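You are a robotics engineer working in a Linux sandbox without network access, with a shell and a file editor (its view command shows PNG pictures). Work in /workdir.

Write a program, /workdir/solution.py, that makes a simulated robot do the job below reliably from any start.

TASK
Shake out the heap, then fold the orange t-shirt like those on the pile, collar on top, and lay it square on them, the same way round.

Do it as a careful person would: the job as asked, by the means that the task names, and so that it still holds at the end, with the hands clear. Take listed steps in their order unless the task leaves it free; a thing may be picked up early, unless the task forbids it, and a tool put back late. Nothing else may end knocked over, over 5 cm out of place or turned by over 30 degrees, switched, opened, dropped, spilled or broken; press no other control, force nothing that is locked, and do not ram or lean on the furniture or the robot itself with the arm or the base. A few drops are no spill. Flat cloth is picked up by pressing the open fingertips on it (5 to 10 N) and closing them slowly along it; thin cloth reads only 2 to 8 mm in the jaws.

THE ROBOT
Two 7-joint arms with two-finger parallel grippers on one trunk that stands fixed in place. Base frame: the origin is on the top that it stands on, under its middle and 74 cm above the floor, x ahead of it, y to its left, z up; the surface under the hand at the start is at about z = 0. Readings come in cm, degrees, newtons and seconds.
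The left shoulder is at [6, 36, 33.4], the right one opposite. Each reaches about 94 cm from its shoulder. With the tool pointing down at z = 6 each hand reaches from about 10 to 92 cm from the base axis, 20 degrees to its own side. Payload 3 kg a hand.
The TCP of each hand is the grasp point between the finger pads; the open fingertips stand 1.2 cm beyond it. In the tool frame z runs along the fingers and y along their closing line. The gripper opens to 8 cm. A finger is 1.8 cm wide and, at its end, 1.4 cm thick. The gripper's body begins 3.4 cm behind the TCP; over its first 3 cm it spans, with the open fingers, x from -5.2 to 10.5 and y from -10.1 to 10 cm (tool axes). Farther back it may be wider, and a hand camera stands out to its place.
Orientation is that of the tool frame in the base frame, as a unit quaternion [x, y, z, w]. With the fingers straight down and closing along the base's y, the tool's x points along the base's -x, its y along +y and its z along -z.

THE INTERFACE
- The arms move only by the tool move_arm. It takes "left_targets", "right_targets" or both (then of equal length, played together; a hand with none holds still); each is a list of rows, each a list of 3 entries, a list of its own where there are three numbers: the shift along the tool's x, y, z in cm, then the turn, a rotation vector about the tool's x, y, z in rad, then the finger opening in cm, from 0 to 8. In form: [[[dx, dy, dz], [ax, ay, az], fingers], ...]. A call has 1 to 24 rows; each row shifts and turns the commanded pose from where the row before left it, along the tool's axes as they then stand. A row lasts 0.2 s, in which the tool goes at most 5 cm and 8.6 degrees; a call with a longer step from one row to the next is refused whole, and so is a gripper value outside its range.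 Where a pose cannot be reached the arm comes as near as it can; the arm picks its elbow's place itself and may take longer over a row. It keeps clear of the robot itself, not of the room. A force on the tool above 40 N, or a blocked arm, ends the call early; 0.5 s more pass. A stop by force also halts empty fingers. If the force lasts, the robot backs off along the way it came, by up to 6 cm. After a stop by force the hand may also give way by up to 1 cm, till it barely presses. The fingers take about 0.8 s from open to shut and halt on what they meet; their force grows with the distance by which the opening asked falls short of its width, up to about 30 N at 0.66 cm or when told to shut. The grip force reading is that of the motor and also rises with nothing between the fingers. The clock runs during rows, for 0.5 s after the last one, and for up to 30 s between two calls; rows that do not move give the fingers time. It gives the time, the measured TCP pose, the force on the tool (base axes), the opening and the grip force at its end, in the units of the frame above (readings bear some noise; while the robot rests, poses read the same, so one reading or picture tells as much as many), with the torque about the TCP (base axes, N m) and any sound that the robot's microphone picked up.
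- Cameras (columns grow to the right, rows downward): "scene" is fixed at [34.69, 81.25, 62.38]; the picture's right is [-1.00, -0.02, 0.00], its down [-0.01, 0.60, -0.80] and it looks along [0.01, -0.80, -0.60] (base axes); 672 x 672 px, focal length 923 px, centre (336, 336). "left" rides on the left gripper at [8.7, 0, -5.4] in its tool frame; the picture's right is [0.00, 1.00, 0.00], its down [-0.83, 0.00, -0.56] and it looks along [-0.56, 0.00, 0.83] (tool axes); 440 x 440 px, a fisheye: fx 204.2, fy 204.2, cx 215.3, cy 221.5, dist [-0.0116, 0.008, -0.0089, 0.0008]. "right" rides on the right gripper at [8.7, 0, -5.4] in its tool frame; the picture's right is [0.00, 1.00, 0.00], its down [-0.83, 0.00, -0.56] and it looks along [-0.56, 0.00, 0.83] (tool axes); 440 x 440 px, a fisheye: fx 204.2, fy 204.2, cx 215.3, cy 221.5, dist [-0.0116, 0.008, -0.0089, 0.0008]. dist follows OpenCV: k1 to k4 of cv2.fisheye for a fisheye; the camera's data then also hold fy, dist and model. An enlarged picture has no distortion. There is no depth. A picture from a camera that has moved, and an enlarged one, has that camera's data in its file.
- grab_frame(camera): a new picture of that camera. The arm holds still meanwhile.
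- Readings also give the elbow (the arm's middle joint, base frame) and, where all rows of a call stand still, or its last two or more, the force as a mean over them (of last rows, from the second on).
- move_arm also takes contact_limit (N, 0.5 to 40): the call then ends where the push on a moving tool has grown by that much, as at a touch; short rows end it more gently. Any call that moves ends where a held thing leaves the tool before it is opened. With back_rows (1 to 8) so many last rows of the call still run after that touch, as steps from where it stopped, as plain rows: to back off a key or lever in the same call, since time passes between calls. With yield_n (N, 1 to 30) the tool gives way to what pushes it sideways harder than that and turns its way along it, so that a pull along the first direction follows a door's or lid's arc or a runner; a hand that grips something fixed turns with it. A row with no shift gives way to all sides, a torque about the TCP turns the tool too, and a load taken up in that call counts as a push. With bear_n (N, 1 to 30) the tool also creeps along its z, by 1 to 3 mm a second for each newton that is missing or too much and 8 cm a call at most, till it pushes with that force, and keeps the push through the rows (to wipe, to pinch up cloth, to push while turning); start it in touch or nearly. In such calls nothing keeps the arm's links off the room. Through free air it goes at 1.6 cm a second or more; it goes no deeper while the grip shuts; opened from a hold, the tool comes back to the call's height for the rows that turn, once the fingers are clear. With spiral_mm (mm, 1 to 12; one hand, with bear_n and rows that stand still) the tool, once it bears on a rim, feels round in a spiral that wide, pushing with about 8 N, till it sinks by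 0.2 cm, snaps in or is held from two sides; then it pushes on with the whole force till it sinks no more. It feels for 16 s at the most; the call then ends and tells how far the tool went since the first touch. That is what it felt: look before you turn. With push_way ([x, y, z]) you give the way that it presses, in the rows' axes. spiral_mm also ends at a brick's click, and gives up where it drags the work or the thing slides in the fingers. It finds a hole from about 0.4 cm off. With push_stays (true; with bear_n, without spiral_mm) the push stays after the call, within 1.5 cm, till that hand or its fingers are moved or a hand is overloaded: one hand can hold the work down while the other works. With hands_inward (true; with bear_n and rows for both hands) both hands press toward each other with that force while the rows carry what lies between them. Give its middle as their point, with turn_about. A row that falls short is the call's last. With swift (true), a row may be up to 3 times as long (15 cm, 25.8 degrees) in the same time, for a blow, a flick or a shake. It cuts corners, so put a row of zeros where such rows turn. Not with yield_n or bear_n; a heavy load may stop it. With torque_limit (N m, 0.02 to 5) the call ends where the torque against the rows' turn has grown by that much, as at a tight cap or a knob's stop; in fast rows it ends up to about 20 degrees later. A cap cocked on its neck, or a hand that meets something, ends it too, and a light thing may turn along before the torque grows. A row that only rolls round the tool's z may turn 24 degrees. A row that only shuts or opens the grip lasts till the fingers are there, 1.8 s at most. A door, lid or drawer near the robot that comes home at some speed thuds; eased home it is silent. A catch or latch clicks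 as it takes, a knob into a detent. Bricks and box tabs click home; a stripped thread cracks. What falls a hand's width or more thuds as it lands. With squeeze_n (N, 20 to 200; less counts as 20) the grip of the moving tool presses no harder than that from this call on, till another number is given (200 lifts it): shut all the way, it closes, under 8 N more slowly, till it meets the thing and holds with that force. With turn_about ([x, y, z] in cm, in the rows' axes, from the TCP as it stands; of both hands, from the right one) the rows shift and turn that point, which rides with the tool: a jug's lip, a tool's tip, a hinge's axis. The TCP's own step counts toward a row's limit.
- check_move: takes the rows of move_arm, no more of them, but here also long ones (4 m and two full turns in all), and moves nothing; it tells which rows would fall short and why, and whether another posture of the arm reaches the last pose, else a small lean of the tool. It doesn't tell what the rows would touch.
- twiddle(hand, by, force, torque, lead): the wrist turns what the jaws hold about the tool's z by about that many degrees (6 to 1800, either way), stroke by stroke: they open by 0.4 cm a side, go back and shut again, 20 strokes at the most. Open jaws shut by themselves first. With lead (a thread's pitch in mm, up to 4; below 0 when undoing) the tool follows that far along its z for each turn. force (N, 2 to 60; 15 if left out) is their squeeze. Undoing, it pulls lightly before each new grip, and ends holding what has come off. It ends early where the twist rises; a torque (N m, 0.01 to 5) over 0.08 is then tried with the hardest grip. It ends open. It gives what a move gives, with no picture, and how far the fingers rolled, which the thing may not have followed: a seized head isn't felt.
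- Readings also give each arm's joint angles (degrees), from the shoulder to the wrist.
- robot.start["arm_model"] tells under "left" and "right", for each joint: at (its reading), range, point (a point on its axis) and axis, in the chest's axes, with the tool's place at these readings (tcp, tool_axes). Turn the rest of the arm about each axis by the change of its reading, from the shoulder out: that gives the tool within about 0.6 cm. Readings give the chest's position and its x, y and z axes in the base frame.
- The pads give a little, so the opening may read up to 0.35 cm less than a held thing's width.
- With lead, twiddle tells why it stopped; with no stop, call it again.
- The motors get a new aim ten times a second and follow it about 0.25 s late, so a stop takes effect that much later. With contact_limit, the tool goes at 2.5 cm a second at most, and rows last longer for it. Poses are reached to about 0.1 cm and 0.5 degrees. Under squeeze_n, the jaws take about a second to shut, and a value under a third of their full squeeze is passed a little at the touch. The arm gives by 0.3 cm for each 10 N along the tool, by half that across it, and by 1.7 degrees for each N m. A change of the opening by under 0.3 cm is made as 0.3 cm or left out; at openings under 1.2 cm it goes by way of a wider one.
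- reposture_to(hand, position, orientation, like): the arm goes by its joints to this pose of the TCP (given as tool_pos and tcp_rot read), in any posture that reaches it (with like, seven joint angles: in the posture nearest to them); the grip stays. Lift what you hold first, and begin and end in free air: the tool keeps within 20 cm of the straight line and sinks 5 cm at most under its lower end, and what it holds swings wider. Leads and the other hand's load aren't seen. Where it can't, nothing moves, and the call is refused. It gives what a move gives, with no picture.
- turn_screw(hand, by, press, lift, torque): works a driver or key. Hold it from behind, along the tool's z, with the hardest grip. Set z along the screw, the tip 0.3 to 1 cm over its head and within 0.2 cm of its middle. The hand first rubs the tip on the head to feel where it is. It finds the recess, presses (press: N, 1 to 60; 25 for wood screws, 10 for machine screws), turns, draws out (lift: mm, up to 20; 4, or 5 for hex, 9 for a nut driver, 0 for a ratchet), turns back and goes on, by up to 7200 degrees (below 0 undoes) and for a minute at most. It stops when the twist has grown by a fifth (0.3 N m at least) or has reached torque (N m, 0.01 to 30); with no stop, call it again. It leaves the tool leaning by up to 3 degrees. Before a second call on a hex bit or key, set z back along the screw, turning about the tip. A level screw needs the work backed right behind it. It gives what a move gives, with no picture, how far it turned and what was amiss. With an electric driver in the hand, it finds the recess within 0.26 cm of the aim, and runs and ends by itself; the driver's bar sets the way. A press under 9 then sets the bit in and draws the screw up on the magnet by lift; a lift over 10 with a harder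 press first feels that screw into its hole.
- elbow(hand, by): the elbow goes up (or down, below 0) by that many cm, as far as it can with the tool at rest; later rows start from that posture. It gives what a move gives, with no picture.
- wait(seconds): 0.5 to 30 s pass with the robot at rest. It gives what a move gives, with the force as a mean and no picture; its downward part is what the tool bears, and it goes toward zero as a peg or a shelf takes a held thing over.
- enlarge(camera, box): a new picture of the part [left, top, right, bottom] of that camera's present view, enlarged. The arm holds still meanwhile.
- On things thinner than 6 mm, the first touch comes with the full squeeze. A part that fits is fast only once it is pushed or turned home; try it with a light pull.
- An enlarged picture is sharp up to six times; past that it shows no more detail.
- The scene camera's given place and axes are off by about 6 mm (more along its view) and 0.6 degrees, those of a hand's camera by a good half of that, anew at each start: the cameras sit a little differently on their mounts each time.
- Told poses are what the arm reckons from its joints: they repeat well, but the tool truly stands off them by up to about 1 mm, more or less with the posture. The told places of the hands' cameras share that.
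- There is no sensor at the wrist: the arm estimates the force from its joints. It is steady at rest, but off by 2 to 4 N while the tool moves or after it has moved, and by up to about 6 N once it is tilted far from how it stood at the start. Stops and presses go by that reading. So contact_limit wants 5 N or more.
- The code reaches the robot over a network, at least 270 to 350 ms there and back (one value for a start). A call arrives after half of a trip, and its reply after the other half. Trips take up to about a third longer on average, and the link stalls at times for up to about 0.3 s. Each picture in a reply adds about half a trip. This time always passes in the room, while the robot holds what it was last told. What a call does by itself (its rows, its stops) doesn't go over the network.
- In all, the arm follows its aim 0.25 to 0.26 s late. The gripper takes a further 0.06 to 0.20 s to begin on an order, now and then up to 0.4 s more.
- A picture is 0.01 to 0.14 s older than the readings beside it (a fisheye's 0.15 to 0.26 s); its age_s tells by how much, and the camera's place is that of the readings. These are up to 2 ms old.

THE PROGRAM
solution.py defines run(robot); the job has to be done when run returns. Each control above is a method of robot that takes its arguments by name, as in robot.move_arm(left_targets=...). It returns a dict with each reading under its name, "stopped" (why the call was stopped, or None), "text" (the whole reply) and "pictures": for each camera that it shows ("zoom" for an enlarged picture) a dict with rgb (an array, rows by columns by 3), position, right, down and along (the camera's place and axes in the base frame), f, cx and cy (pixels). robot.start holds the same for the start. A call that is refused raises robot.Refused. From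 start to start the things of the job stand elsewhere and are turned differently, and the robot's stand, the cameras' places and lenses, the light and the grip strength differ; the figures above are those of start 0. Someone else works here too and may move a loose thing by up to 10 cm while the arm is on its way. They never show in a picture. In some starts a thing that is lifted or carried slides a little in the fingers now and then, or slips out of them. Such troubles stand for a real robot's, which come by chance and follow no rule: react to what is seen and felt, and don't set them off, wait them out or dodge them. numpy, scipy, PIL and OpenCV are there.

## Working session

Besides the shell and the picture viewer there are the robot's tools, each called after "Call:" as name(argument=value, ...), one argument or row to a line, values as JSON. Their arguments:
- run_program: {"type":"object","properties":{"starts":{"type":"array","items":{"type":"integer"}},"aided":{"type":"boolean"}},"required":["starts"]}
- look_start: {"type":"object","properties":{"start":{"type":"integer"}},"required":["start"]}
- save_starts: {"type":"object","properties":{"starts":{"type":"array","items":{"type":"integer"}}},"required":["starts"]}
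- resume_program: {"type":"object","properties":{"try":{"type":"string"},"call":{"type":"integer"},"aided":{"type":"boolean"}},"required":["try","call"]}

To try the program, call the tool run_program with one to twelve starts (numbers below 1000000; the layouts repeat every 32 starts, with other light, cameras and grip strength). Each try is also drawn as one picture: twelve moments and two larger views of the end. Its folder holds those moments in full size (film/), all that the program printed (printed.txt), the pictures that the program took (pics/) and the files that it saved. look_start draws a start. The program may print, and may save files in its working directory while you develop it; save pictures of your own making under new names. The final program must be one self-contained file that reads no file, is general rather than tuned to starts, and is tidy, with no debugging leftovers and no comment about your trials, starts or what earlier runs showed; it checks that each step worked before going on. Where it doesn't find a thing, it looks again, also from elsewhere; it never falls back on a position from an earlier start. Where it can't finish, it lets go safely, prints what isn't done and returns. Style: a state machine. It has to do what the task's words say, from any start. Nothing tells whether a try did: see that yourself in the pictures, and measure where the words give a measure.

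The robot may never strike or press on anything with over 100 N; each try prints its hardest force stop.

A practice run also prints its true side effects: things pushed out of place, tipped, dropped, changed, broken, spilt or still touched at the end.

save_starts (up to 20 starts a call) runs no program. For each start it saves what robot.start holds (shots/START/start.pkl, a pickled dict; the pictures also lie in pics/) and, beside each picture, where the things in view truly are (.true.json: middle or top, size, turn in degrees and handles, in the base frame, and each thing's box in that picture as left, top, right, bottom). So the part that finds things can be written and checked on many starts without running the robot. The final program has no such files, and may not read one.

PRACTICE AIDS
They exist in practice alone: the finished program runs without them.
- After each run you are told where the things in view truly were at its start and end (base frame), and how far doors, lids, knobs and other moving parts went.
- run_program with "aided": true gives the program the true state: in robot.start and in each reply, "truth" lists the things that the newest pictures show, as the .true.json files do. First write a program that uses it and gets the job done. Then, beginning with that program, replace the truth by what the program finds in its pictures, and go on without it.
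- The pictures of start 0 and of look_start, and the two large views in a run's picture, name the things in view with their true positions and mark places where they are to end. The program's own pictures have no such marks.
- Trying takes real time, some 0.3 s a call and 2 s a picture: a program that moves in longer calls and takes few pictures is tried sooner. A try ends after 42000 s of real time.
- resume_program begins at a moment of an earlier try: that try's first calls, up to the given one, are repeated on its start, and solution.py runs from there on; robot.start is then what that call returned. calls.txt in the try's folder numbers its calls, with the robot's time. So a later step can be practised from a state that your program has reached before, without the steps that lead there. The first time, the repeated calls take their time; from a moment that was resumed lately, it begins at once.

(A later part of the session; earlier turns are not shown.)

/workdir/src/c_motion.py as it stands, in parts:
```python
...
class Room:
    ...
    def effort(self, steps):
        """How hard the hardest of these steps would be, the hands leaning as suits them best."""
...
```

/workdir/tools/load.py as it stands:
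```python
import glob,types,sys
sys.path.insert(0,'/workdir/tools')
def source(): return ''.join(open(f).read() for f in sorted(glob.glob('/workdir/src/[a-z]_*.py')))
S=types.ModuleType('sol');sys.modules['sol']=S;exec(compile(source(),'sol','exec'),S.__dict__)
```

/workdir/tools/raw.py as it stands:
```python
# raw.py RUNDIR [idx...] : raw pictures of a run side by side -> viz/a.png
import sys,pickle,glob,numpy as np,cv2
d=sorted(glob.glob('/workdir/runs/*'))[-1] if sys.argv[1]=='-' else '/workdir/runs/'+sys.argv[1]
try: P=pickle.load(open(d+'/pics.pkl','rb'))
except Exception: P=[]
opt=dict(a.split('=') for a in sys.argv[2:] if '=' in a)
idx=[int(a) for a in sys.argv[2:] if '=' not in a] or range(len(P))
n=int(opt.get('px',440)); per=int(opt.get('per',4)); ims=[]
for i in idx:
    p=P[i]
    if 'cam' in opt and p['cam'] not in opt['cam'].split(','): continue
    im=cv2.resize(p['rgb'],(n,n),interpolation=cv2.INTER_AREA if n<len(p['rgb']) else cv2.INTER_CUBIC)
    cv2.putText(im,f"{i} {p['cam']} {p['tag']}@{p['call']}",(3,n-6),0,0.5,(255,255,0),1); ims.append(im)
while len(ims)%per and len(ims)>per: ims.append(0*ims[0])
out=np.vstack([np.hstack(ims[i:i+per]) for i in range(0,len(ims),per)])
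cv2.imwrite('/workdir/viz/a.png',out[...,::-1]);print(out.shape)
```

```bash
cd /workdir; for d in runs/019* runs/020*; do ls -l --time-style=full-iso $d/log.txt $d/solution.py | cut -c30-; cat $d/notes.txt; grep -v "g7.9.*g7.9" $d/log.txt | cut -c1-200; done; python3 tools/raw.py 019_start22 0 1 2 3; cp viz/a.png viz/b.png; python3 tools/final.py 019 020 s=20
```

```text
5 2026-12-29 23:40:36.846367768 +0000 runs/019_start22/log.txt
2 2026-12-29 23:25:42.436601794 +0000 runs/019_start22/solution.py
== check call 84 t 216.9 real 558
   hem Hem(middle=([62.9, -0.3]), up=([-1. , -0.1]), width=(30.60), error=(1.52))
   spread Spread(top=([20.1, -2.8]), down=([1., 0.]), length=42.82, misfit=0.59)
   packet Box(centre=([31.1, -2.9]), forward=([-1. , -0.1]), length=(21.11), width=(19.18))
   laid Box(centre=([ 54.4, -39.5]), forward=([1. , 0.1]), length=(22.37), width=(20.00))
   open 0.3 top 8.0
74 stack move_arm t=195.1 n=17 L(39.7,4.7,13.1) g5.99 Fz-0.4 J(31,8,9,143,24,33) R(41.1,-8.7,13.0) g5.96 Fz0.7 J(23,9,5,142,52,47)  
75 stack move_arm t=196.5 n=3 L(39.9,4.6,3.0) g5.99 Fz-0.1 J(37,25,5,137,10,26) R(41.0,-8.8,3.0) g5.96 Fz1.8 J(18,27,8,137,71,44)  
76 stack move_arm t=200.2 n=12 L(37.2,4.4,1.9) g0.85 Fz9.3 J(38,25,6,141,12,21) R(38.2,-8.1,2.4) g0.7 Fz6.6 J(19,26,10,141,76,42)  
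77 stack move_arm t=203.2 n=11 L(33.9,4.0,27.5) g0.78 Fz-1.7 J(39,-19,9,148,9,48) R(35.1,-9.2,27.7) g0.67 Fz0.4 J(16,-20,8,154,60,65)  
80 stack move_arm t=208.8 n=19 L(66.2,-30.8,28.7) g0.78 Fz-5.5 J(44,54,6,63,1,14) R(68.1,-44.0,28.5) g0.67 Fz1.4 J(-6,8,-3,124,61,28)  
83 stack move_arm t=214.2 n=18 L(45.8,-33.8,7.7) g0.78 Fz-0.3 J(60,57,0,74,-3,31) R(47.5,-47.1,7.5) g0.63 Fz3.6 J(-10,19,-10,136,31,48)  
84 stack move_arm t=216.9 n=9 L(46.5,-31.8,17.2) g3.48 Fz-3.2 J(60,45,-0,81,-1,36) R(48.7,-49.1,17.3) g3.51 Fz0.8 J(-10,8,-14,132,23,62)  
8 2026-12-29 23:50:47.858393539 +0000 runs/020_start22/log.txt
2 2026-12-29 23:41:50.623356395 +0000 runs/020_start22/solution.py
== check call 79 t 215.7 real 519
   hem Hem(middle=([62.9, -0.3]), up=([-1. , -0.1]), width=(30.60), error=(1.52))
   spread Spread(top=([20.1, -2.8]), down=([1., 0.]), length=42.82, misfit=0.59)
   packet Box(centre=([31.1, -2.9]), forward=([-1. , -0.1]), length=(21.11), width=(19.18))
   laid Box(centre=([ 54.4, -39.4]), forward=([1. , 0.1]), length=(22.11), width=(20.13))
   open 0.29 top 8.1
74 stack move_arm t=194.9 n=17 L(39.8,4.7,13.1) g5.99 Fz-1.1 J(31,8,9,143,24,33) R(41.1,-8.7,13.0) g6.14 Fz0.5 J(23,9,6,142,52,46)  
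75 stack move_arm t=196.4 n=3 L(39.9,4.7,3.0) g5.99 Fz-1.2 J(37,25,5,138,11,25) R(41.0,-8.7,3.0) g6.14 Fz1.9 J(18,27,8,138,72,44)  
76 stack move_arm t=200.2 n=12 L(37.1,4.3,1.9) g0.81 Fz7.9 J(38,25,6,140,11,22) R(38.2,-8.3,2.4) g0.67 Fz6.0 J(19,26,10,141,76,42)  
77 stack move_arm t=204.1 n=15 L(59.5,-23.8,28.5) g0.78 Fz-4.0 J(44,36,5,83,5,33) R(61.5,-37.1,28.4) g0.63 Fz0.7 J(-2,2,-6,126,34,51)  
78 stack move_arm t=207.9 n=15 L(45.4,-33.8,7.3) g0.81 Fz-1.0 J(58,57,3,76,7,27) R(47.5,-47.1,7.3) g0.63 Fz3.0 J(-10,16,-10,141,43,40)  
79 stack move_arm t=215.7 n=9 L(46.6,-31.9,17.2) g3.48 Fz-2.9 J(55,45,4,82,6,34) R(48.7,-49.2,17.4) g3.48 Fz0.8 J(-10,4,-14,139,30,52)  
(440, 1760, 3)
(640, 1200, 3)
```

View /workdir/viz/a.png

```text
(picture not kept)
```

View /workdir/viz/b.png

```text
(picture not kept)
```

```bash
cd /workdir
for s in 1 4 6 7 19 22 27; do echo == $s; grep -E "hem|spread" runs/013_start$s/notes.txt | cut -c1-120; done; cat tools/mock.py; cat tools/layouts.py
```

```text
== 1
   hem Hem(middle=([26.5,  0.6]), up=([1., 0.]), width=(31.73), error=(0.72))
   spread Spread(top=([58.3,  1.3]), down=([-1., -0.]), length=31.89, misfit=1.58)
   hem Hem(middle=([26.8,  0.5]), up=([1., 0.]), width=(31.98), error=(1.02))
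   spread Spread(top=([58.1,  1.1]), down=([-1., -0.]), length=31.43, misfit=1.64)
   hem Hem(middle=([54.,  0.]), up=([-1., -0.]), width=(27.92), error=(2.76))
   spread Spread(top=([11.4,  2.2]), down=([ 1. , -0.1]), length=42.95, misfit=1.19)
== 4
   hem Hem(middle=([32.2, -1.6]), up=([1. , 0.1]), width=(31.23), error=(0.43))
   spread Spread(top=([63. , -0.1]), down=([-1., -0.]), length=30.91, misfit=1.54)
   hem Hem(middle=([58.8, -0.5]), up=([-1., -0.]), width=(29.82), error=(1.85))
   spread Spread(top=([17.3, -2. ]), down=([1., 0.]), length=41.23, misfit=0.65)
   spread Spread(top=([17.3, -2. ]), down=([1. , 0.1]), length=41.29, misfit=0.43)
   hem Hem(middle=([59.1, -3.1]), up=([-1.,  0.]), width=(24.84), error=(4.71))
   spread Spread(top=([17.6, -3.7]), down=([1. , 0.1]), length=41.13, misfit=5.08)
== 6
   hem Hem(middle=([30.9, -0.9]), up=([1., 0.]), width=(32.14), error=(1.82))
   spread Spread(top=([65.8, -3.2]), down=([-1. ,  0.1]), length=35.26, misfit=1.72)
   hem Hem(middle=([30.7, -1.4]), up=([1. , 0.1]), width=(32.14), error=(1.30))
   spread Spread(top=([65.6, -2.9]), down=([-1. ,  0.1]), length=35.14, misfit=1.69)
   hem Hem(middle=([62.4, -0.7]), up=([-1. ,  0.1]), width=(31.11), error=(0.53))
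   spread Spread(top=([18.7,  2.1]), down=([ 1. , -0.1]), length=43.86, misfit=0.90)
   spread Spread(top=([18.7,  3.2]), down=([ 1. , -0.1]), length=44.04, misfit=0.95)
== 7
   hem Hem(middle=([27.6, -1.6]), up=([1. , 0.1]), width=(30.97), error=(0.84))
   spread Spread(top=([59. , -0.7]), down=([-1., -0.]), length=31.68, misfit=1.62)
   hem Hem(middle=([54.8,  2.2]), up=([-1. ,  0.1]), width=(29.83), error=(1.84))
   spread Spread(top=([12.5,  3.8]), down=([ 1., -0.]), length=42.21, misfit=0.56)
   spread Spread(top=([12.3,  3.7]), down=([ 1., -0.]), length=42.62, misfit=0.53)
== 19
   hem Hem(middle=([27.7,  2.7]), up=([ 1., -0.]), width=(31.81), error=(0.90))
   spread Spread(top=([60.1,  2.2]), down=([-1.,  0.]), length=32.50, misfit=1.52)
   hem Hem(middle=([27.3,  1.6]), up=([1., 0.]), width=(32.31), error=(1.10))
   spread Spread(top=([59.5,  2.2]), down=([-1., -0.]), length=32.36, misfit=1.48)
== 22
   hem Hem(middle=([33.5,  0.7]), up=([1., 0.]), width=(31.12), error=(0.53))
   spread Spread(top=([64.2,  0.5]), down=([-1.,  0.]), length=30.79, misfit=1.51)
   hem Hem(middle=([62.9, -0.3]), up=([-1. , -0.1]), width=(30.60), error=(1.52))
   spread Spread(top=([19.7, -2.5]), down=([1. , 0.1]), length=43.26, misfit=0.63)
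   spread Spread(top=([19.9, -2.5]), down=([1., 0.]), length=43.15, misfit=0.68)
   spread Spread(top=([20.1, -2.8]), down=([1., 0.]), length=42.82, misfit=0.59)
== fold_hem call 60 t 159.3 real 3913
== 27
   hem Hem(middle=([30., -1.]), up=([1., 0.]), width=(30.92), error=(0.90))
   spread Spread(top=([63.6, -0.7]), down=([-1.,  0.]), length=33.74, misfit=1.70)
   hem Hem(middle=([61.7, -0.4]), up=([-1. ,  0.1]), width=(30.36), error=(0.99))
   spread Spread(top=([19.,  0.]), down=([1., 0.]), length=42.83, misfit=0.74)
   spread Spread(top=([19. , -0.2]), down=([1., 0.]), length=42.95, misfit=0.69)
from load import S;from data import *;from layouts import WALL
import numpy as np,cv2,sys,time
from scipy.spatial.transform import Rotation as Rot
np.set_printoptions(precision=1,suppress=True,linewidth=200)
D=survey()
LEFT={**{i:55 for i in range(32)},4:60,8:60,10:60,21:60,7:65,14:65,18:65,30:65,16:70}
HALF=[(0,.8),(3,.55),(5,0),(6,.7),(13.5,4.3),(23.5,10.5),(19.5,18.3),(15.6,17)]
def flat(L,l=None,r=None):
    side=lambda w:[(v,u) for u,v in HALF]+[(L,15.6)] if w is None else [(v,u) for u,v in HALF[:4]]+[(2.2,w),(L,w)]
    return np.array(side(l)+[(v,-u) for v,u in side(r)[::-1]])
class Mock:
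    class Refused(Exception): pass
    def __init__(m,s):
        m.start=start(s);m.s=s;m.r={k:v for k,v in m.start.items() if k not in('pictures','arm_model')};m.rows=0;m.calls=0;m.log=[]
        m.tc={h:S.PlanView(m.start['pictures'][h],0,(22,48,-10,50)).table_colour for h in S.HANDS}
        v=S.PlanView(D[s][1],4,(10,WALL[s]-1,LEFT[s]-132,0),m.tc['right']);m.pile=v.blobs(v.teal(),200)[0].outline
        v=S.PlanView(D[s][1],8,(10,WALL[s]-1,LEFT[s]-132,0),m.tc['right']);m.pot=v.blobs(v.orange(),50)[0].outline
        t=thing(D[s][0],'orange');t0=thing(D[0][3],'orange');v=S.PlanView(D[0][3],.6,(20,64,10,54),S.PlanView(start(0)['pictures']['left'],0,(22,48,-10,50)).table_colour)
        o=v.blobs(v.orange(),100)[0].outline-t0['centre'][:2];a=np.radians(S.bearing(np.subtract(t['neck'],t['centre']))-S.bearing(np.subtract(t0['neck'],t0['centre'])))
        m.shirt=o@np.array([[np.cos(a),np.sin(a)],[-np.sin(a),np.cos(a)]])+t['centre'][:2];m.z=.6;m.print=False
    def move_arm(m,left_targets=None,right_targets=None,**k):
        m.calls+=1;m.rows+=len(left_targets or right_targets);r=dict(m.r);f=3 if k.get('swift') else 1
        for h,rows in(('left',left_targets),('right',right_targets)):
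            if not rows: continue
            assert len(rows)<=24
            p=np.array(r[h+'_tool_pos']);R=Rot.from_quat(r[h+'_tcp_rot'])
            for d,a,g in rows:
                assert np.linalg.norm(d)<=5*f and np.degrees(np.linalg.norm(a))<=8.6*f and 0<=g<=8,(d,a,g)
                p=p+R.apply(d);R=R*Rot.from_rotvec(a)
                if g>.35 and r[h+'_finger_gap']<.35: m.rel[h]=p.copy();m.log.append((m.job.state,'rel',h,p,R))
                r[h+'_finger_gap']=max(g,.3)
            if 'bear_n' in k: m.log.append((m.job.state,'pin',h,p,R))
            r[h+'_tool_pos']=p.tolist();r[h+'_tcp_rot']=R.as_quat().tolist();r[h+'_elbow']=[0,0,99]
        r['stopped']=None;m.r=r
        if m.rel: m.script();m.rel={}
        return r
    rel={}
    def script(m):
        st=m.job.state;c=np.mean(list(m.rel.values()),0)[:2]
        if st=='hang': m.shirt=c+np.array([(0,-2),(6,15),(6,32),(0,44),(-4,36),(-7,20)])
        if st=='shake_open':
            x=np.clip(WALL[m.s]-40,25,30)-1;L=min(38,WALL[m.s]-4-x);m.shirt=np.array([x+L,c[1]])+flat(L)*[-1,1];m.print=True
        if st=='turn_over':
            x=np.clip(WALL[m.s]-51.5,11,20);m.L=min(41,WALL[m.s]-9-x);m.o=np.array([x,c[1]]);m.shirt=m.o+flat(m.L);m.print=False
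        if st=='fold_left': m.shirt=m.o+flat(m.L,9.1)
        if st=='fold_right': m.shirt=m.o+flat(m.L,9.1,9.1)
        if st=='fold_hem': m.shirt=m.o+flat(20,9.1,9.1)
        if st=='stack': m.shirt=m.pile;m.z=5.7
    def elbow(m,**k): return m.r
    def wait(m,**k): return m.r
    def render(m,h):
        cam=m.job.arms.camera(h);u,v=np.meshgrid(np.arange(440.),np.arange(440.));x=(u-cam['cx'])/cam['f'];y=(v-cam['cy'])/cam['fy'];d=np.hypot(x,y)+1e-9;th=d*(1+.0116*d*d)
        ray=(np.sin(th)*x/d)[...,None]*cam['right']+(np.sin(th)*y/d)[...,None]*cam['down']+np.cos(th)[...,None]*cam['along']
        hit=lambda z:cam['position'][:2]+ray[...,:2]*((z-cam['position'][2])/np.minimum(ray[...,2],-1e-3))[...,None]
        P=hit(0);im=np.ones((440,440,3));im[(P[...,0]>WALL[m.s])|(P[...,1]>LEFT[m.s])|(P[...,1]<LEFT[m.s]-133)]=(1.52,1.23,1)
        for poly,z,c in((m.pile,4,(1.1,1.33,1.15)),(m.pot,8,(1.3,.65,.4)),(m.shirt,m.z,(1.9,.95,.55))):
            T=cv2.fillPoly(np.zeros((1000,2000),'u1'),[((poly+[0,100])[:,::-1]*10).round().astype('i4')],1);Q=hit(z)
            im[cv2.remap(T,((Q[...,1]+100)*10).astype('f4'),(Q[...,0]*10).astype('f4'),0)>0]=c
        if m.print: im[np.linalg.norm(hit(0)-m.shirt.mean(0),axis=-1)<2]=(2,1.8,.5)
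        return dict(cam,rgb=np.clip(im*m.tc[h],0,255).astype('u1'))
    def grab_frame(m,camera): m.calls+=1;return {'pictures':{camera:m.render(camera)}}
    def enlarge(m,camera,box): m.calls+=1;return {'pictures':{'zoom':m.render(camera)}}
def go(s,verbose=False):
    m=Mock(s);t=time.process_time();m.job=job=S.Job(m);trail=[]
    for n in ('survey','inspect','hang','shake_open','turn_over','fold_left','fold_right','fold_hem','stack','check','recover','adjust'):
        if not hasattr(job,n): continue
        def w(n=n,f=getattr(job,n)):
            job.state=n;trail.append(n[:6])
            if n=='recover' or len(trail)>16: raise KeyError
            return f()
        setattr(job,n,w)
    try: job.run()
    except KeyError: pass
    print(s,'wall',WALL[s],trail[-1],len(trail),'rows',m.rows,'calls',m.calls,'cpu %.0f'%(time.process_time()-t),'|',*['%s.%s.%s(%d,%d)'%(st[-4:],k,h[0],*l) for st,k,h,p,R in m.log for z in[-R.as_matrix()[:,2]] for l in[np.round(S.unit(z[:2])*np.degrees(np.arccos(min(z[2],1))))] if np.linalg.norm(l)>22])
    if verbose:
        for st,k,h,p,R in m.log: M=R.as_matrix();print('   ',st,k,h,p,'cam dir',M[:2,0],'lean',S.unit(-M[:2,2])*np.degrees(np.arccos(min(-M[2,2],1))))
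if __name__=='__main__':
    ss=[int(a) for a in sys.argv[1:]] or range(32)
    for s in ss: go(s,len(ss)==1)
import json,glob,numpy as np
WALL={**{i:75 for i in range(32)},11:50,29:50,9:55,18:55,30:55,10:60,**{i:65 for i in (0,1,2,5,7,13,17,19,20,21,25,26)},4:70,8:70,16:70}
def things(s):
    T={}
    for f in glob.glob(f'/workdir/shots/{s}/pics/*.true.json'):
        for t in json.load(open(f))['things']: T[t['name']]=t
    return T
if __name__=='__main__':
    for s in range(32):
        T=things(s)
        if s==0: print(T)
        p=[t for n,t in T.items() if 'pile' in n or 'folded' in n]
        h=[t for n,t in T.items() if n.startswith('orange')]
        pot=[t for n,t in T.items() if 'pot' in n]
        if not p: print(s,'no pile',list(T));continue
        p=p[0];c=np.array(p.get('centre',p.get('top'))[:2]);a=np.radians(p.get('yaw',p.get('yaw_deg',p.get('turn',0)))+90);u=np.array([np.cos(a),np.sin(a)]);v=np.array([-u[1],u[0]])
        d=lambda q,sy:np.hypot(q[0]-6,q[1]-sy)
        cs={'FL':c+10*u+8*v,'FR':c+10*u-8*v,'NL':c-10.5*u+8*v,'NR':c-10.5*u-8*v}
        print(s,'wall',WALL[s],'pile',c,'%.0f'%np.degrees(a),'| L:',*['%s %.0f'%(k,d(q,36)) for k,q in cs.items()],'| R:',*['%s %.0f'%(k,d(q,-36)) for k,q in cs.items()],'| heap',h[0]['centre'][:2] if h else None,'pot',pot[0].get('centre',pot[0].get('top'))[:2] if pot else None)
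```

```bash
cd /workdir; wc -l src/*.py tools/*.py; cat src/a_base.py
```

```text
   58 src/a_base.py
  283 src/b_vision.py
  300 src/c_motion.py
  421 src/d_task.py
    7 tools/build.py
   14 tools/data.py
   87 tools/dev.py
   28 tools/final.py
   10 tools/fk.py
   26 tools/geo.py
   80 tools/hooks.py
   10 tools/lay.py
   10 tools/lay2.py
   19 tools/layouts.py
    4 tools/load.py
   79 tools/mock.py
   19 tools/mont.py
   16 tools/raw.py
   31 tools/rows.py
   25 tools/show.py
   26 tools/t_survey.py
   13 tools/tops.py
   34 tools/x_pinch.py
   16 tools/x_scene.py
   24 tools/x_self.py
   34 tools/x_stack.py
 1674 total
"""Shake out the orange t-shirt, fold it, and lay it on the pile of folded shirts.

Lengths are in cm, angles in degrees, places in the robot's base frame.
"""
from dataclasses import dataclass, field, replace
from functools import reduce

import cv2
import numpy as np
from scipy import ndimage, optimize
from scipy.spatial.distance import cdist
from scipy.spatial.transform import Rotation

HANDS = ("left", "right")
SIDE = {"left": 1, "right": -1}
OTHER = {"left": "right", "right": "left"}

# The shirt lying flat: distances from its middle line, and down from the collar's points.
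SHIRT_LENGTH = 43.0
SHIRT_HALF_WIDTH = 15.6
SLEEVE_SPAN = 47.0

PILE_HEIGHT = 4.2
POT_HEIGHT = 10.0
RAILING_HEIGHT = 33.0


class Trouble(Exception):
    """A step did not work out; the shirt has to be looked at again."""


def vec(*values):
    return np.array(values, float)


def unit(v):
    return np.asarray(v, float) / max(np.linalg.norm(v), 1e-9)


def heading(angle):
    return vec(np.cos(np.radians(angle)), np.sin(np.radians(angle)))


def bearing(v):
    return float(np.degrees(np.arctan2(v[1], v[0])))


def left_of(v):
    return vec(-v[1], v[0])


def wrapped(angle, period=360.0):
    return (angle + period / 2) % period - period / 2


def at(xy, z):
    return vec(xy[0], xy[1], z)
```

```bash
cd /workdir; cat src/b_vision.py
```

```text
# ---------------------------------------------------------------- seeing

def project(camera, points):
    """Pixel columns and rows of base-frame points; far outside where they can't be seen."""
    rays = np.asarray(points, float) - camera["position"]
    x, y, z = (rays @ np.asarray(camera[axis]) for axis in ("right", "down", "along"))
    if camera.get("model") == "fisheye":
        radius = np.hypot(x, y) + 1e-9
        angle = np.arctan2(radius, z)
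        bent = angle * np.polyval([*camera["dist"][::-1], 1.0], angle ** 2) / radius
        u, v, unseen = camera["f"] * bent * x, camera["fy"] * bent * y, angle > 1.05
    else:
        depth = np.maximum(z, 1e-6)
        u, v, unseen = camera["f"] * x / depth, camera["f"] * y / depth, z <= 0
    return np.where(unseen, -1e3, u + camera["cx"]), np.where(unseen, -1e3, v + camera["cy"])


class PlanView:
    """A picture redrawn as seen from straight above, true for things at one height.

    Rows run along x, columns along y. Colours are judged against the bare table's.
    """
    SCALE = 6.0

    def __init__(self, picture, height, box, table_colour=None):
        x0, x1, y0, y1 = box
        self.origin = vec(x0, y0)
        self.xs = np.arange(x0, x1, 1 / self.SCALE)
        self.ys = np.arange(y0, y1, 1 / self.SCALE)
        x, y = np.meshgrid(self.xs, self.ys, indexing="ij")
        u, v = project(picture, np.stack([x, y, np.full_like(x, height)], -1))
        rows, columns = picture["rgb"].shape[:2]
        self.seen = (u >= 0) & (v >= 0) & (u <= columns - 1) & (v <= rows - 1)
        self.rgb = cv2.remap(np.ascontiguousarray(picture["rgb"]), u.astype("f4"), v.astype("f4"),
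                             cv2.INTER_LINEAR, borderMode=cv2.BORDER_REPLICATE)
        smooth = cv2.GaussianBlur(self.rgb.astype("f4"), (0, 0), 1.0) + 2
        self.table_colour = np.median(smooth[self.seen], 0) if table_colour is None else table_colour
        self.red, self.green, self.blue = np.moveaxis(np.log(smooth / self.table_colour), -1, 0)

    def orange(self):
        return self.seen & (self.red - self.green > 0.42)

    def yellow(self):
        return self.seen & (self.green - self.blue > 0.55) & (self.red - self.green < 0.42)

    def teal(self):
        return self.seen & (self.green - (self.red + self.blue) / 2 > 0.085) & (self.red < self.green - 0.06)

    def places(self, mask):
        return self.origin + np.argwhere(mask) / self.SCALE

    def pixels(self, places):
        return (np.asarray(places) - self.origin) * self.SCALE

    def blobs(self, mask, least_area):
        """The connected patches of a mask, largest first, without holes or specks."""
        disc = cv2.getStructuringElement(cv2.MORPH_ELLIPSE, (3, 3))
        mask = cv2.morphologyEx(mask.astype("u1"), cv2.MORPH_OPEN, disc)
        mask = cv2.morphologyEx(mask, cv2.MORPH_CLOSE, disc, iterations=2)
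        contours, _ = cv2.findContours(mask, cv2.RETR_EXTERNAL, cv2.CHAIN_APPROX_NONE)
        shapes = [Shape(self, contour) for contour in contours
                  if cv2.contourArea(contour) > least_area * self.SCALE ** 2]
        return sorted(shapes, key=lambda shape: -shape.area)


class Shape:
    """A patch in a plan view, with its outline running anticlockwise in even steps."""
    STEP = 0.25

    def __init__(self, view, contour):
        self.view = view
        self.mask = cv2.drawContours(np.zeros(view.seen.shape, "u1"), [contour], 0, 1, -1) > 0
        self.points = view.places(self.mask)
        self.area = len(self.points) / view.SCALE ** 2
        self.centre = self.points.mean(0)
        line = view.origin + contour[:, 0, ::-1] / view.SCALE
        if cv2.contourArea(line.astype("f4"), oriented=True) < 0:
            line = line[::-1]
        line = ndimage.gaussian_filter1d(line, 1.5, axis=0, mode="wrap")
        line = np.vstack([line, line[:1]])
        run = np.r_[0, np.cumsum(np.linalg.norm(np.diff(line, axis=0), axis=1))]
        even = np.arange(0, run[-1], self.STEP)
        self.outline = np.stack([np.interp(even, run, line[:, k]) for k in (0, 1)], 1)
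        inside, outside = ndimage.distance_transform_edt(self.mask), ndimage.distance_transform_edt(~self.mask)
        self.depths = (inside - outside - np.where(self.mask, 0.5, -0.5)) / view.SCALE

    def depth(self, places):
        """How far inside the outline the places lie (below 0: outside)."""
        pixels = self.view.pixels(places)
        return ndimage.map_coordinates(self.depths, np.atleast_2d(pixels).T, order=1, mode="nearest")

    def along(self, distance):
        """For each outline point, the point that far on along the outline."""
        return np.roll(self.outline, -round(distance / self.STEP), axis=0)

    def turning(self, reach):
        """How sharply the outline bends at each point, judged over that reach; convex is above 0."""
        before, after = self.outline - self.along(-reach), self.along(reach) - self.outline
        cross = before[:, 0] * after[:, 1] - before[:, 1] * after[:, 0]
        return np.degrees(np.arctan2(cross, (before * after).sum(1)))

    def corners(self, reach=3.0, least_turn=45.0):
        """Indices of the outline's convex corners."""
        turning = self.turning(reach)
        peak = ndimage.maximum_filter1d(turning, 2 * round(reach / self.STEP) + 1, mode="wrap")
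        return np.flatnonzero((turning >= peak) & (turning > least_turn))

    def inward(self, index, reach=3.0):
        """The direction that halves the corner at this outline point."""
        corner = self.outline[index]
        return unit(unit(self.along(reach)[index] - corner) + unit(self.along(-reach)[index] - corner))


@dataclass
class Box:
    """A folded shirt's footprint; forward points to its collar."""
    centre: np.ndarray
    forward: np.ndarray
    length: float
    width: float

    def place(self, ahead, aside):
        return self.centre + ahead * self.forward + aside * left_of(self.forward)

    def local(self, places):
        return (np.asarray(places)[..., :2] - self.centre) @ np.stack([self.forward, left_of(self.forward)], 1)

    def corners(self):
        return np.array([self.place(a * self.length / 2, b * self.width / 2) for a in (1, -1) for b in (1, -1)])


def box_around(shape, forward):
    """The box round a folded shirt, squared up with its two long sides."""
    forward = unit(forward)
    for _ in range(3):
        axes = np.stack([forward, left_of(forward)], 1)
        ahead, aside = ((shape.outline - shape.centre) @ axes).T
        middle = np.abs(ahead - (ahead.max() + ahead.min()) / 2) < 0.33 * np.ptp(ahead)
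        sides = [np.polyfit(ahead[middle & half], aside[middle & half], 1) for half in (aside > 0, aside < 0)]
        (slope_left, left), (slope_right, right) = sides
        forward = unit(forward + (slope_left + slope_right) / 2 * left_of(forward))
    core = np.abs(aside - (left + right) / 2) < 0.4 * (left - right)
    front, back = ahead.max(), np.median(ahead[core & (ahead < 0)])
    centre = shape.centre + axes @ [(front + back) / 2, (left + right) / 2]
    return Box(centre, axes[:, 0], front - back, left - right)


def find_pile(view):
    """The top shirt of the pile. Its collar is at the end where the shoulders cut the corners off."""
    shapes = view.blobs(view.teal(), 250)
    if not shapes:
        return None
    shape = shapes[0]
    _, (a, b), angle = cv2.minAreaRect(shape.outline.astype("f4"))
    axis = heading(angle if a > b else angle + 90)
    ahead = shape.points @ axis
    if np.sum(ahead > ahead.max() - 1.5) > np.sum(ahead < ahead.min() + 1.5):
        axis = -axis
    box = box_around(shape, axis)
    return box if shape.area > 0.85 * box.length * box.width else None


def table_end(view, axis, way):
    """Where the blue top gives way to wall or floor, going along a base axis (way: 1 or -1)."""
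    things = ndimage.binary_dilation(view.orange() | view.teal() | (view.green < -0.9), iterations=4)
    pallor = np.ma.array(2 * (view.red - view.blue) + view.green, mask=things | ~view.seen)
    profile = np.ma.median(pallor, axis=1 - axis).filled(np.nan)[::way]
    places = (view.xs, view.ys)[axis][::way]
    step = np.nan_to_num(profile[10:] - profile[:-10])
    if step.max() < 0.35:
        return None
    first = np.argmax(step > 0.35)
    near = profile[first:first + 22]
    return float(places[first + np.argmax(near > (near[0] + np.nanmedian(near[-6:])) / 2)])


@dataclass
class Hem:
    """A straight, square end as wide as the shirt. up points from it into the shirt."""
    middle: np.ndarray
    up: np.ndarray
    width: float
    error: float


def find_hems(shape):
    """The outline's ends that look like the hem, best first."""
    outline, hems = shape.outline, []
    corners = shape.corners(3.0, 40)
    for i in corners:
        for j in corners:
            edge = np.roll(outline, -i, axis=0)[:(j - i) % len(outline) + 1]
            if not 24 < np.linalg.norm(edge[-1] - edge[0]) < 35 or len(edge) * Shape.STEP > 40:
                continue
            core = edge[10:-10]
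            way = np.linalg.svd(core - core.mean(0), full_matrices=False)[2][0]
            way = way * np.sign(way @ (edge[-1] - edge[0]))
            axes = np.stack([way, left_of(way)], 1)
            steps = np.arange(10, 30)
            first, second = ((outline[k % len(outline)] - core.mean(0)) @ axes for k in (i - steps, j + steps))
            if min(first[-1, 1], second[-1, 1]) < 5.0:
                continue
            low, high = np.median(first[:, 0]), np.median(second[:, 0])
            ends = [core.mean(0) + side * way for side in (low, high)]
            error = (np.abs((core - core.mean(0)) @ axes[:, 1]).max() + np.ptp(first[:, 0]) / 2
                     + np.ptp(second[:, 0]) / 2 + abs(high - low - 2 * SHIRT_HALF_WIDTH) / 2
                     + np.maximum(-shape.depth(ends) - 0.8, 0).sum())
            hems.append(Hem((ends[0] + ends[1]) / 2, axes[:, 1], high - low, error))
    return sorted(hems, key=lambda hem: hem.error)


@dataclass
class Spread:
    """The shirt lying straight: the middle between its collar's points, and the way to its hem."""
    top: np.ndarray
    down: np.ndarray
    length: float = SHIRT_LENGTH
    misfit: float = 0.0

    def place(self, down, aside):
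        return self.top + np.multiply.outer(down, self.down) + np.multiply.outer(aside, left_of(self.down))

    def local(self, places):
        return ((np.asarray(places) - self.top) @ np.stack([self.down, left_of(self.down)], 1)).T


def fit_spread(shape, guess, half_widths):
    """Fits the neckline, the shoulders and the two sides (left, right: their distances from the middle)."""
    left, right = half_widths
    aside = np.arange(-min(right - 1.5, 11), min(left - 1.5, 11) + 0.1, 0.5)
    neckline = np.interp(np.abs(aside), [0, 3, 5, 6, 13.5], [0.8, 0.55, 0.0, 0.7, 4.3])
    down, across = guess.local(shape.outline)
    core = np.abs(across) < 6
    top = guess.place(down[core].min(), 0)
    length = np.median(down[core & (down > down.mean())]) - down[core].min()
    body = np.linspace(21, max(length - 3, 24), 14)
    marks_down = np.r_[neckline, body, body]
    marks_aside = np.r_[aside, 0 * body + left, 0 * body - right]

    def spread(values):
        return Spread(values[:2], heading(values[2]))

    fit = optimize.least_squares(lambda values: shape.depth(spread(values).place(marks_down, marks_aside)),
                                 [*top, bearing(guess.down)], loss="soft_l1", f_scale=0.5, diff_step=1e-3,
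                                 x_scale=[1, 1, 2])
    found = spread(fit.x)
    down, across = found.local(shape.outline)
    found.length = float(np.median(down[(np.abs(across) < 7) & (down > down.mean())]))
    found.misfit = float(np.percentile(np.abs(fit.fun), 92))
    return found


def shows_print(shape):
    return np.sum(shape.view.yellow() & ndimage.binary_erosion(shape.mask, iterations=4)) > 1.5 * PlanView.SCALE ** 2


def far_ends(shape):
    """The two points of the outline that lie farthest apart, the left one first."""
    hull = cv2.convexHull(shape.outline.astype("f4"))[:, 0].astype(float)
    apart = np.linalg.norm(hull[:, None] - hull[None], axis=2)
    ends = hull[list(np.unravel_index(apart.argmax(), apart.shape))]
    return ends[np.argsort(-ends[:, 1])]


def flaps(shape):
    """Sharp corners that stand out of the outline, as cuffs do, best first.

    Each comes with the way along its straighter edge and the way from that edge into the cloth.
    """
    sharpness = np.minimum(shape.turning(2.0), shape.turning(4.0))
    found = []
    for index in shape.corners(2.0, 35):
        corner = shape.outline[index]
        edges = []
        for way in (1, -1):
            run = shape.outline[(index + way * np.arange(2, 28)) % len(shape.outline)]
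            along = unit(run[-1] - run[0])
            edges.append((np.abs((run - run[0]) @ left_of(along)).max(), along, way * left_of(along)))
        _, along, inward = min(edges, key=lambda edge: edge[0])
        found.append((sharpness[index] + 3 * np.linalg.norm(corner - shape.centre), corner, along, inward))
    return [flap[1:] for flap in sorted(found, key=lambda flap: -flap[0])]
```

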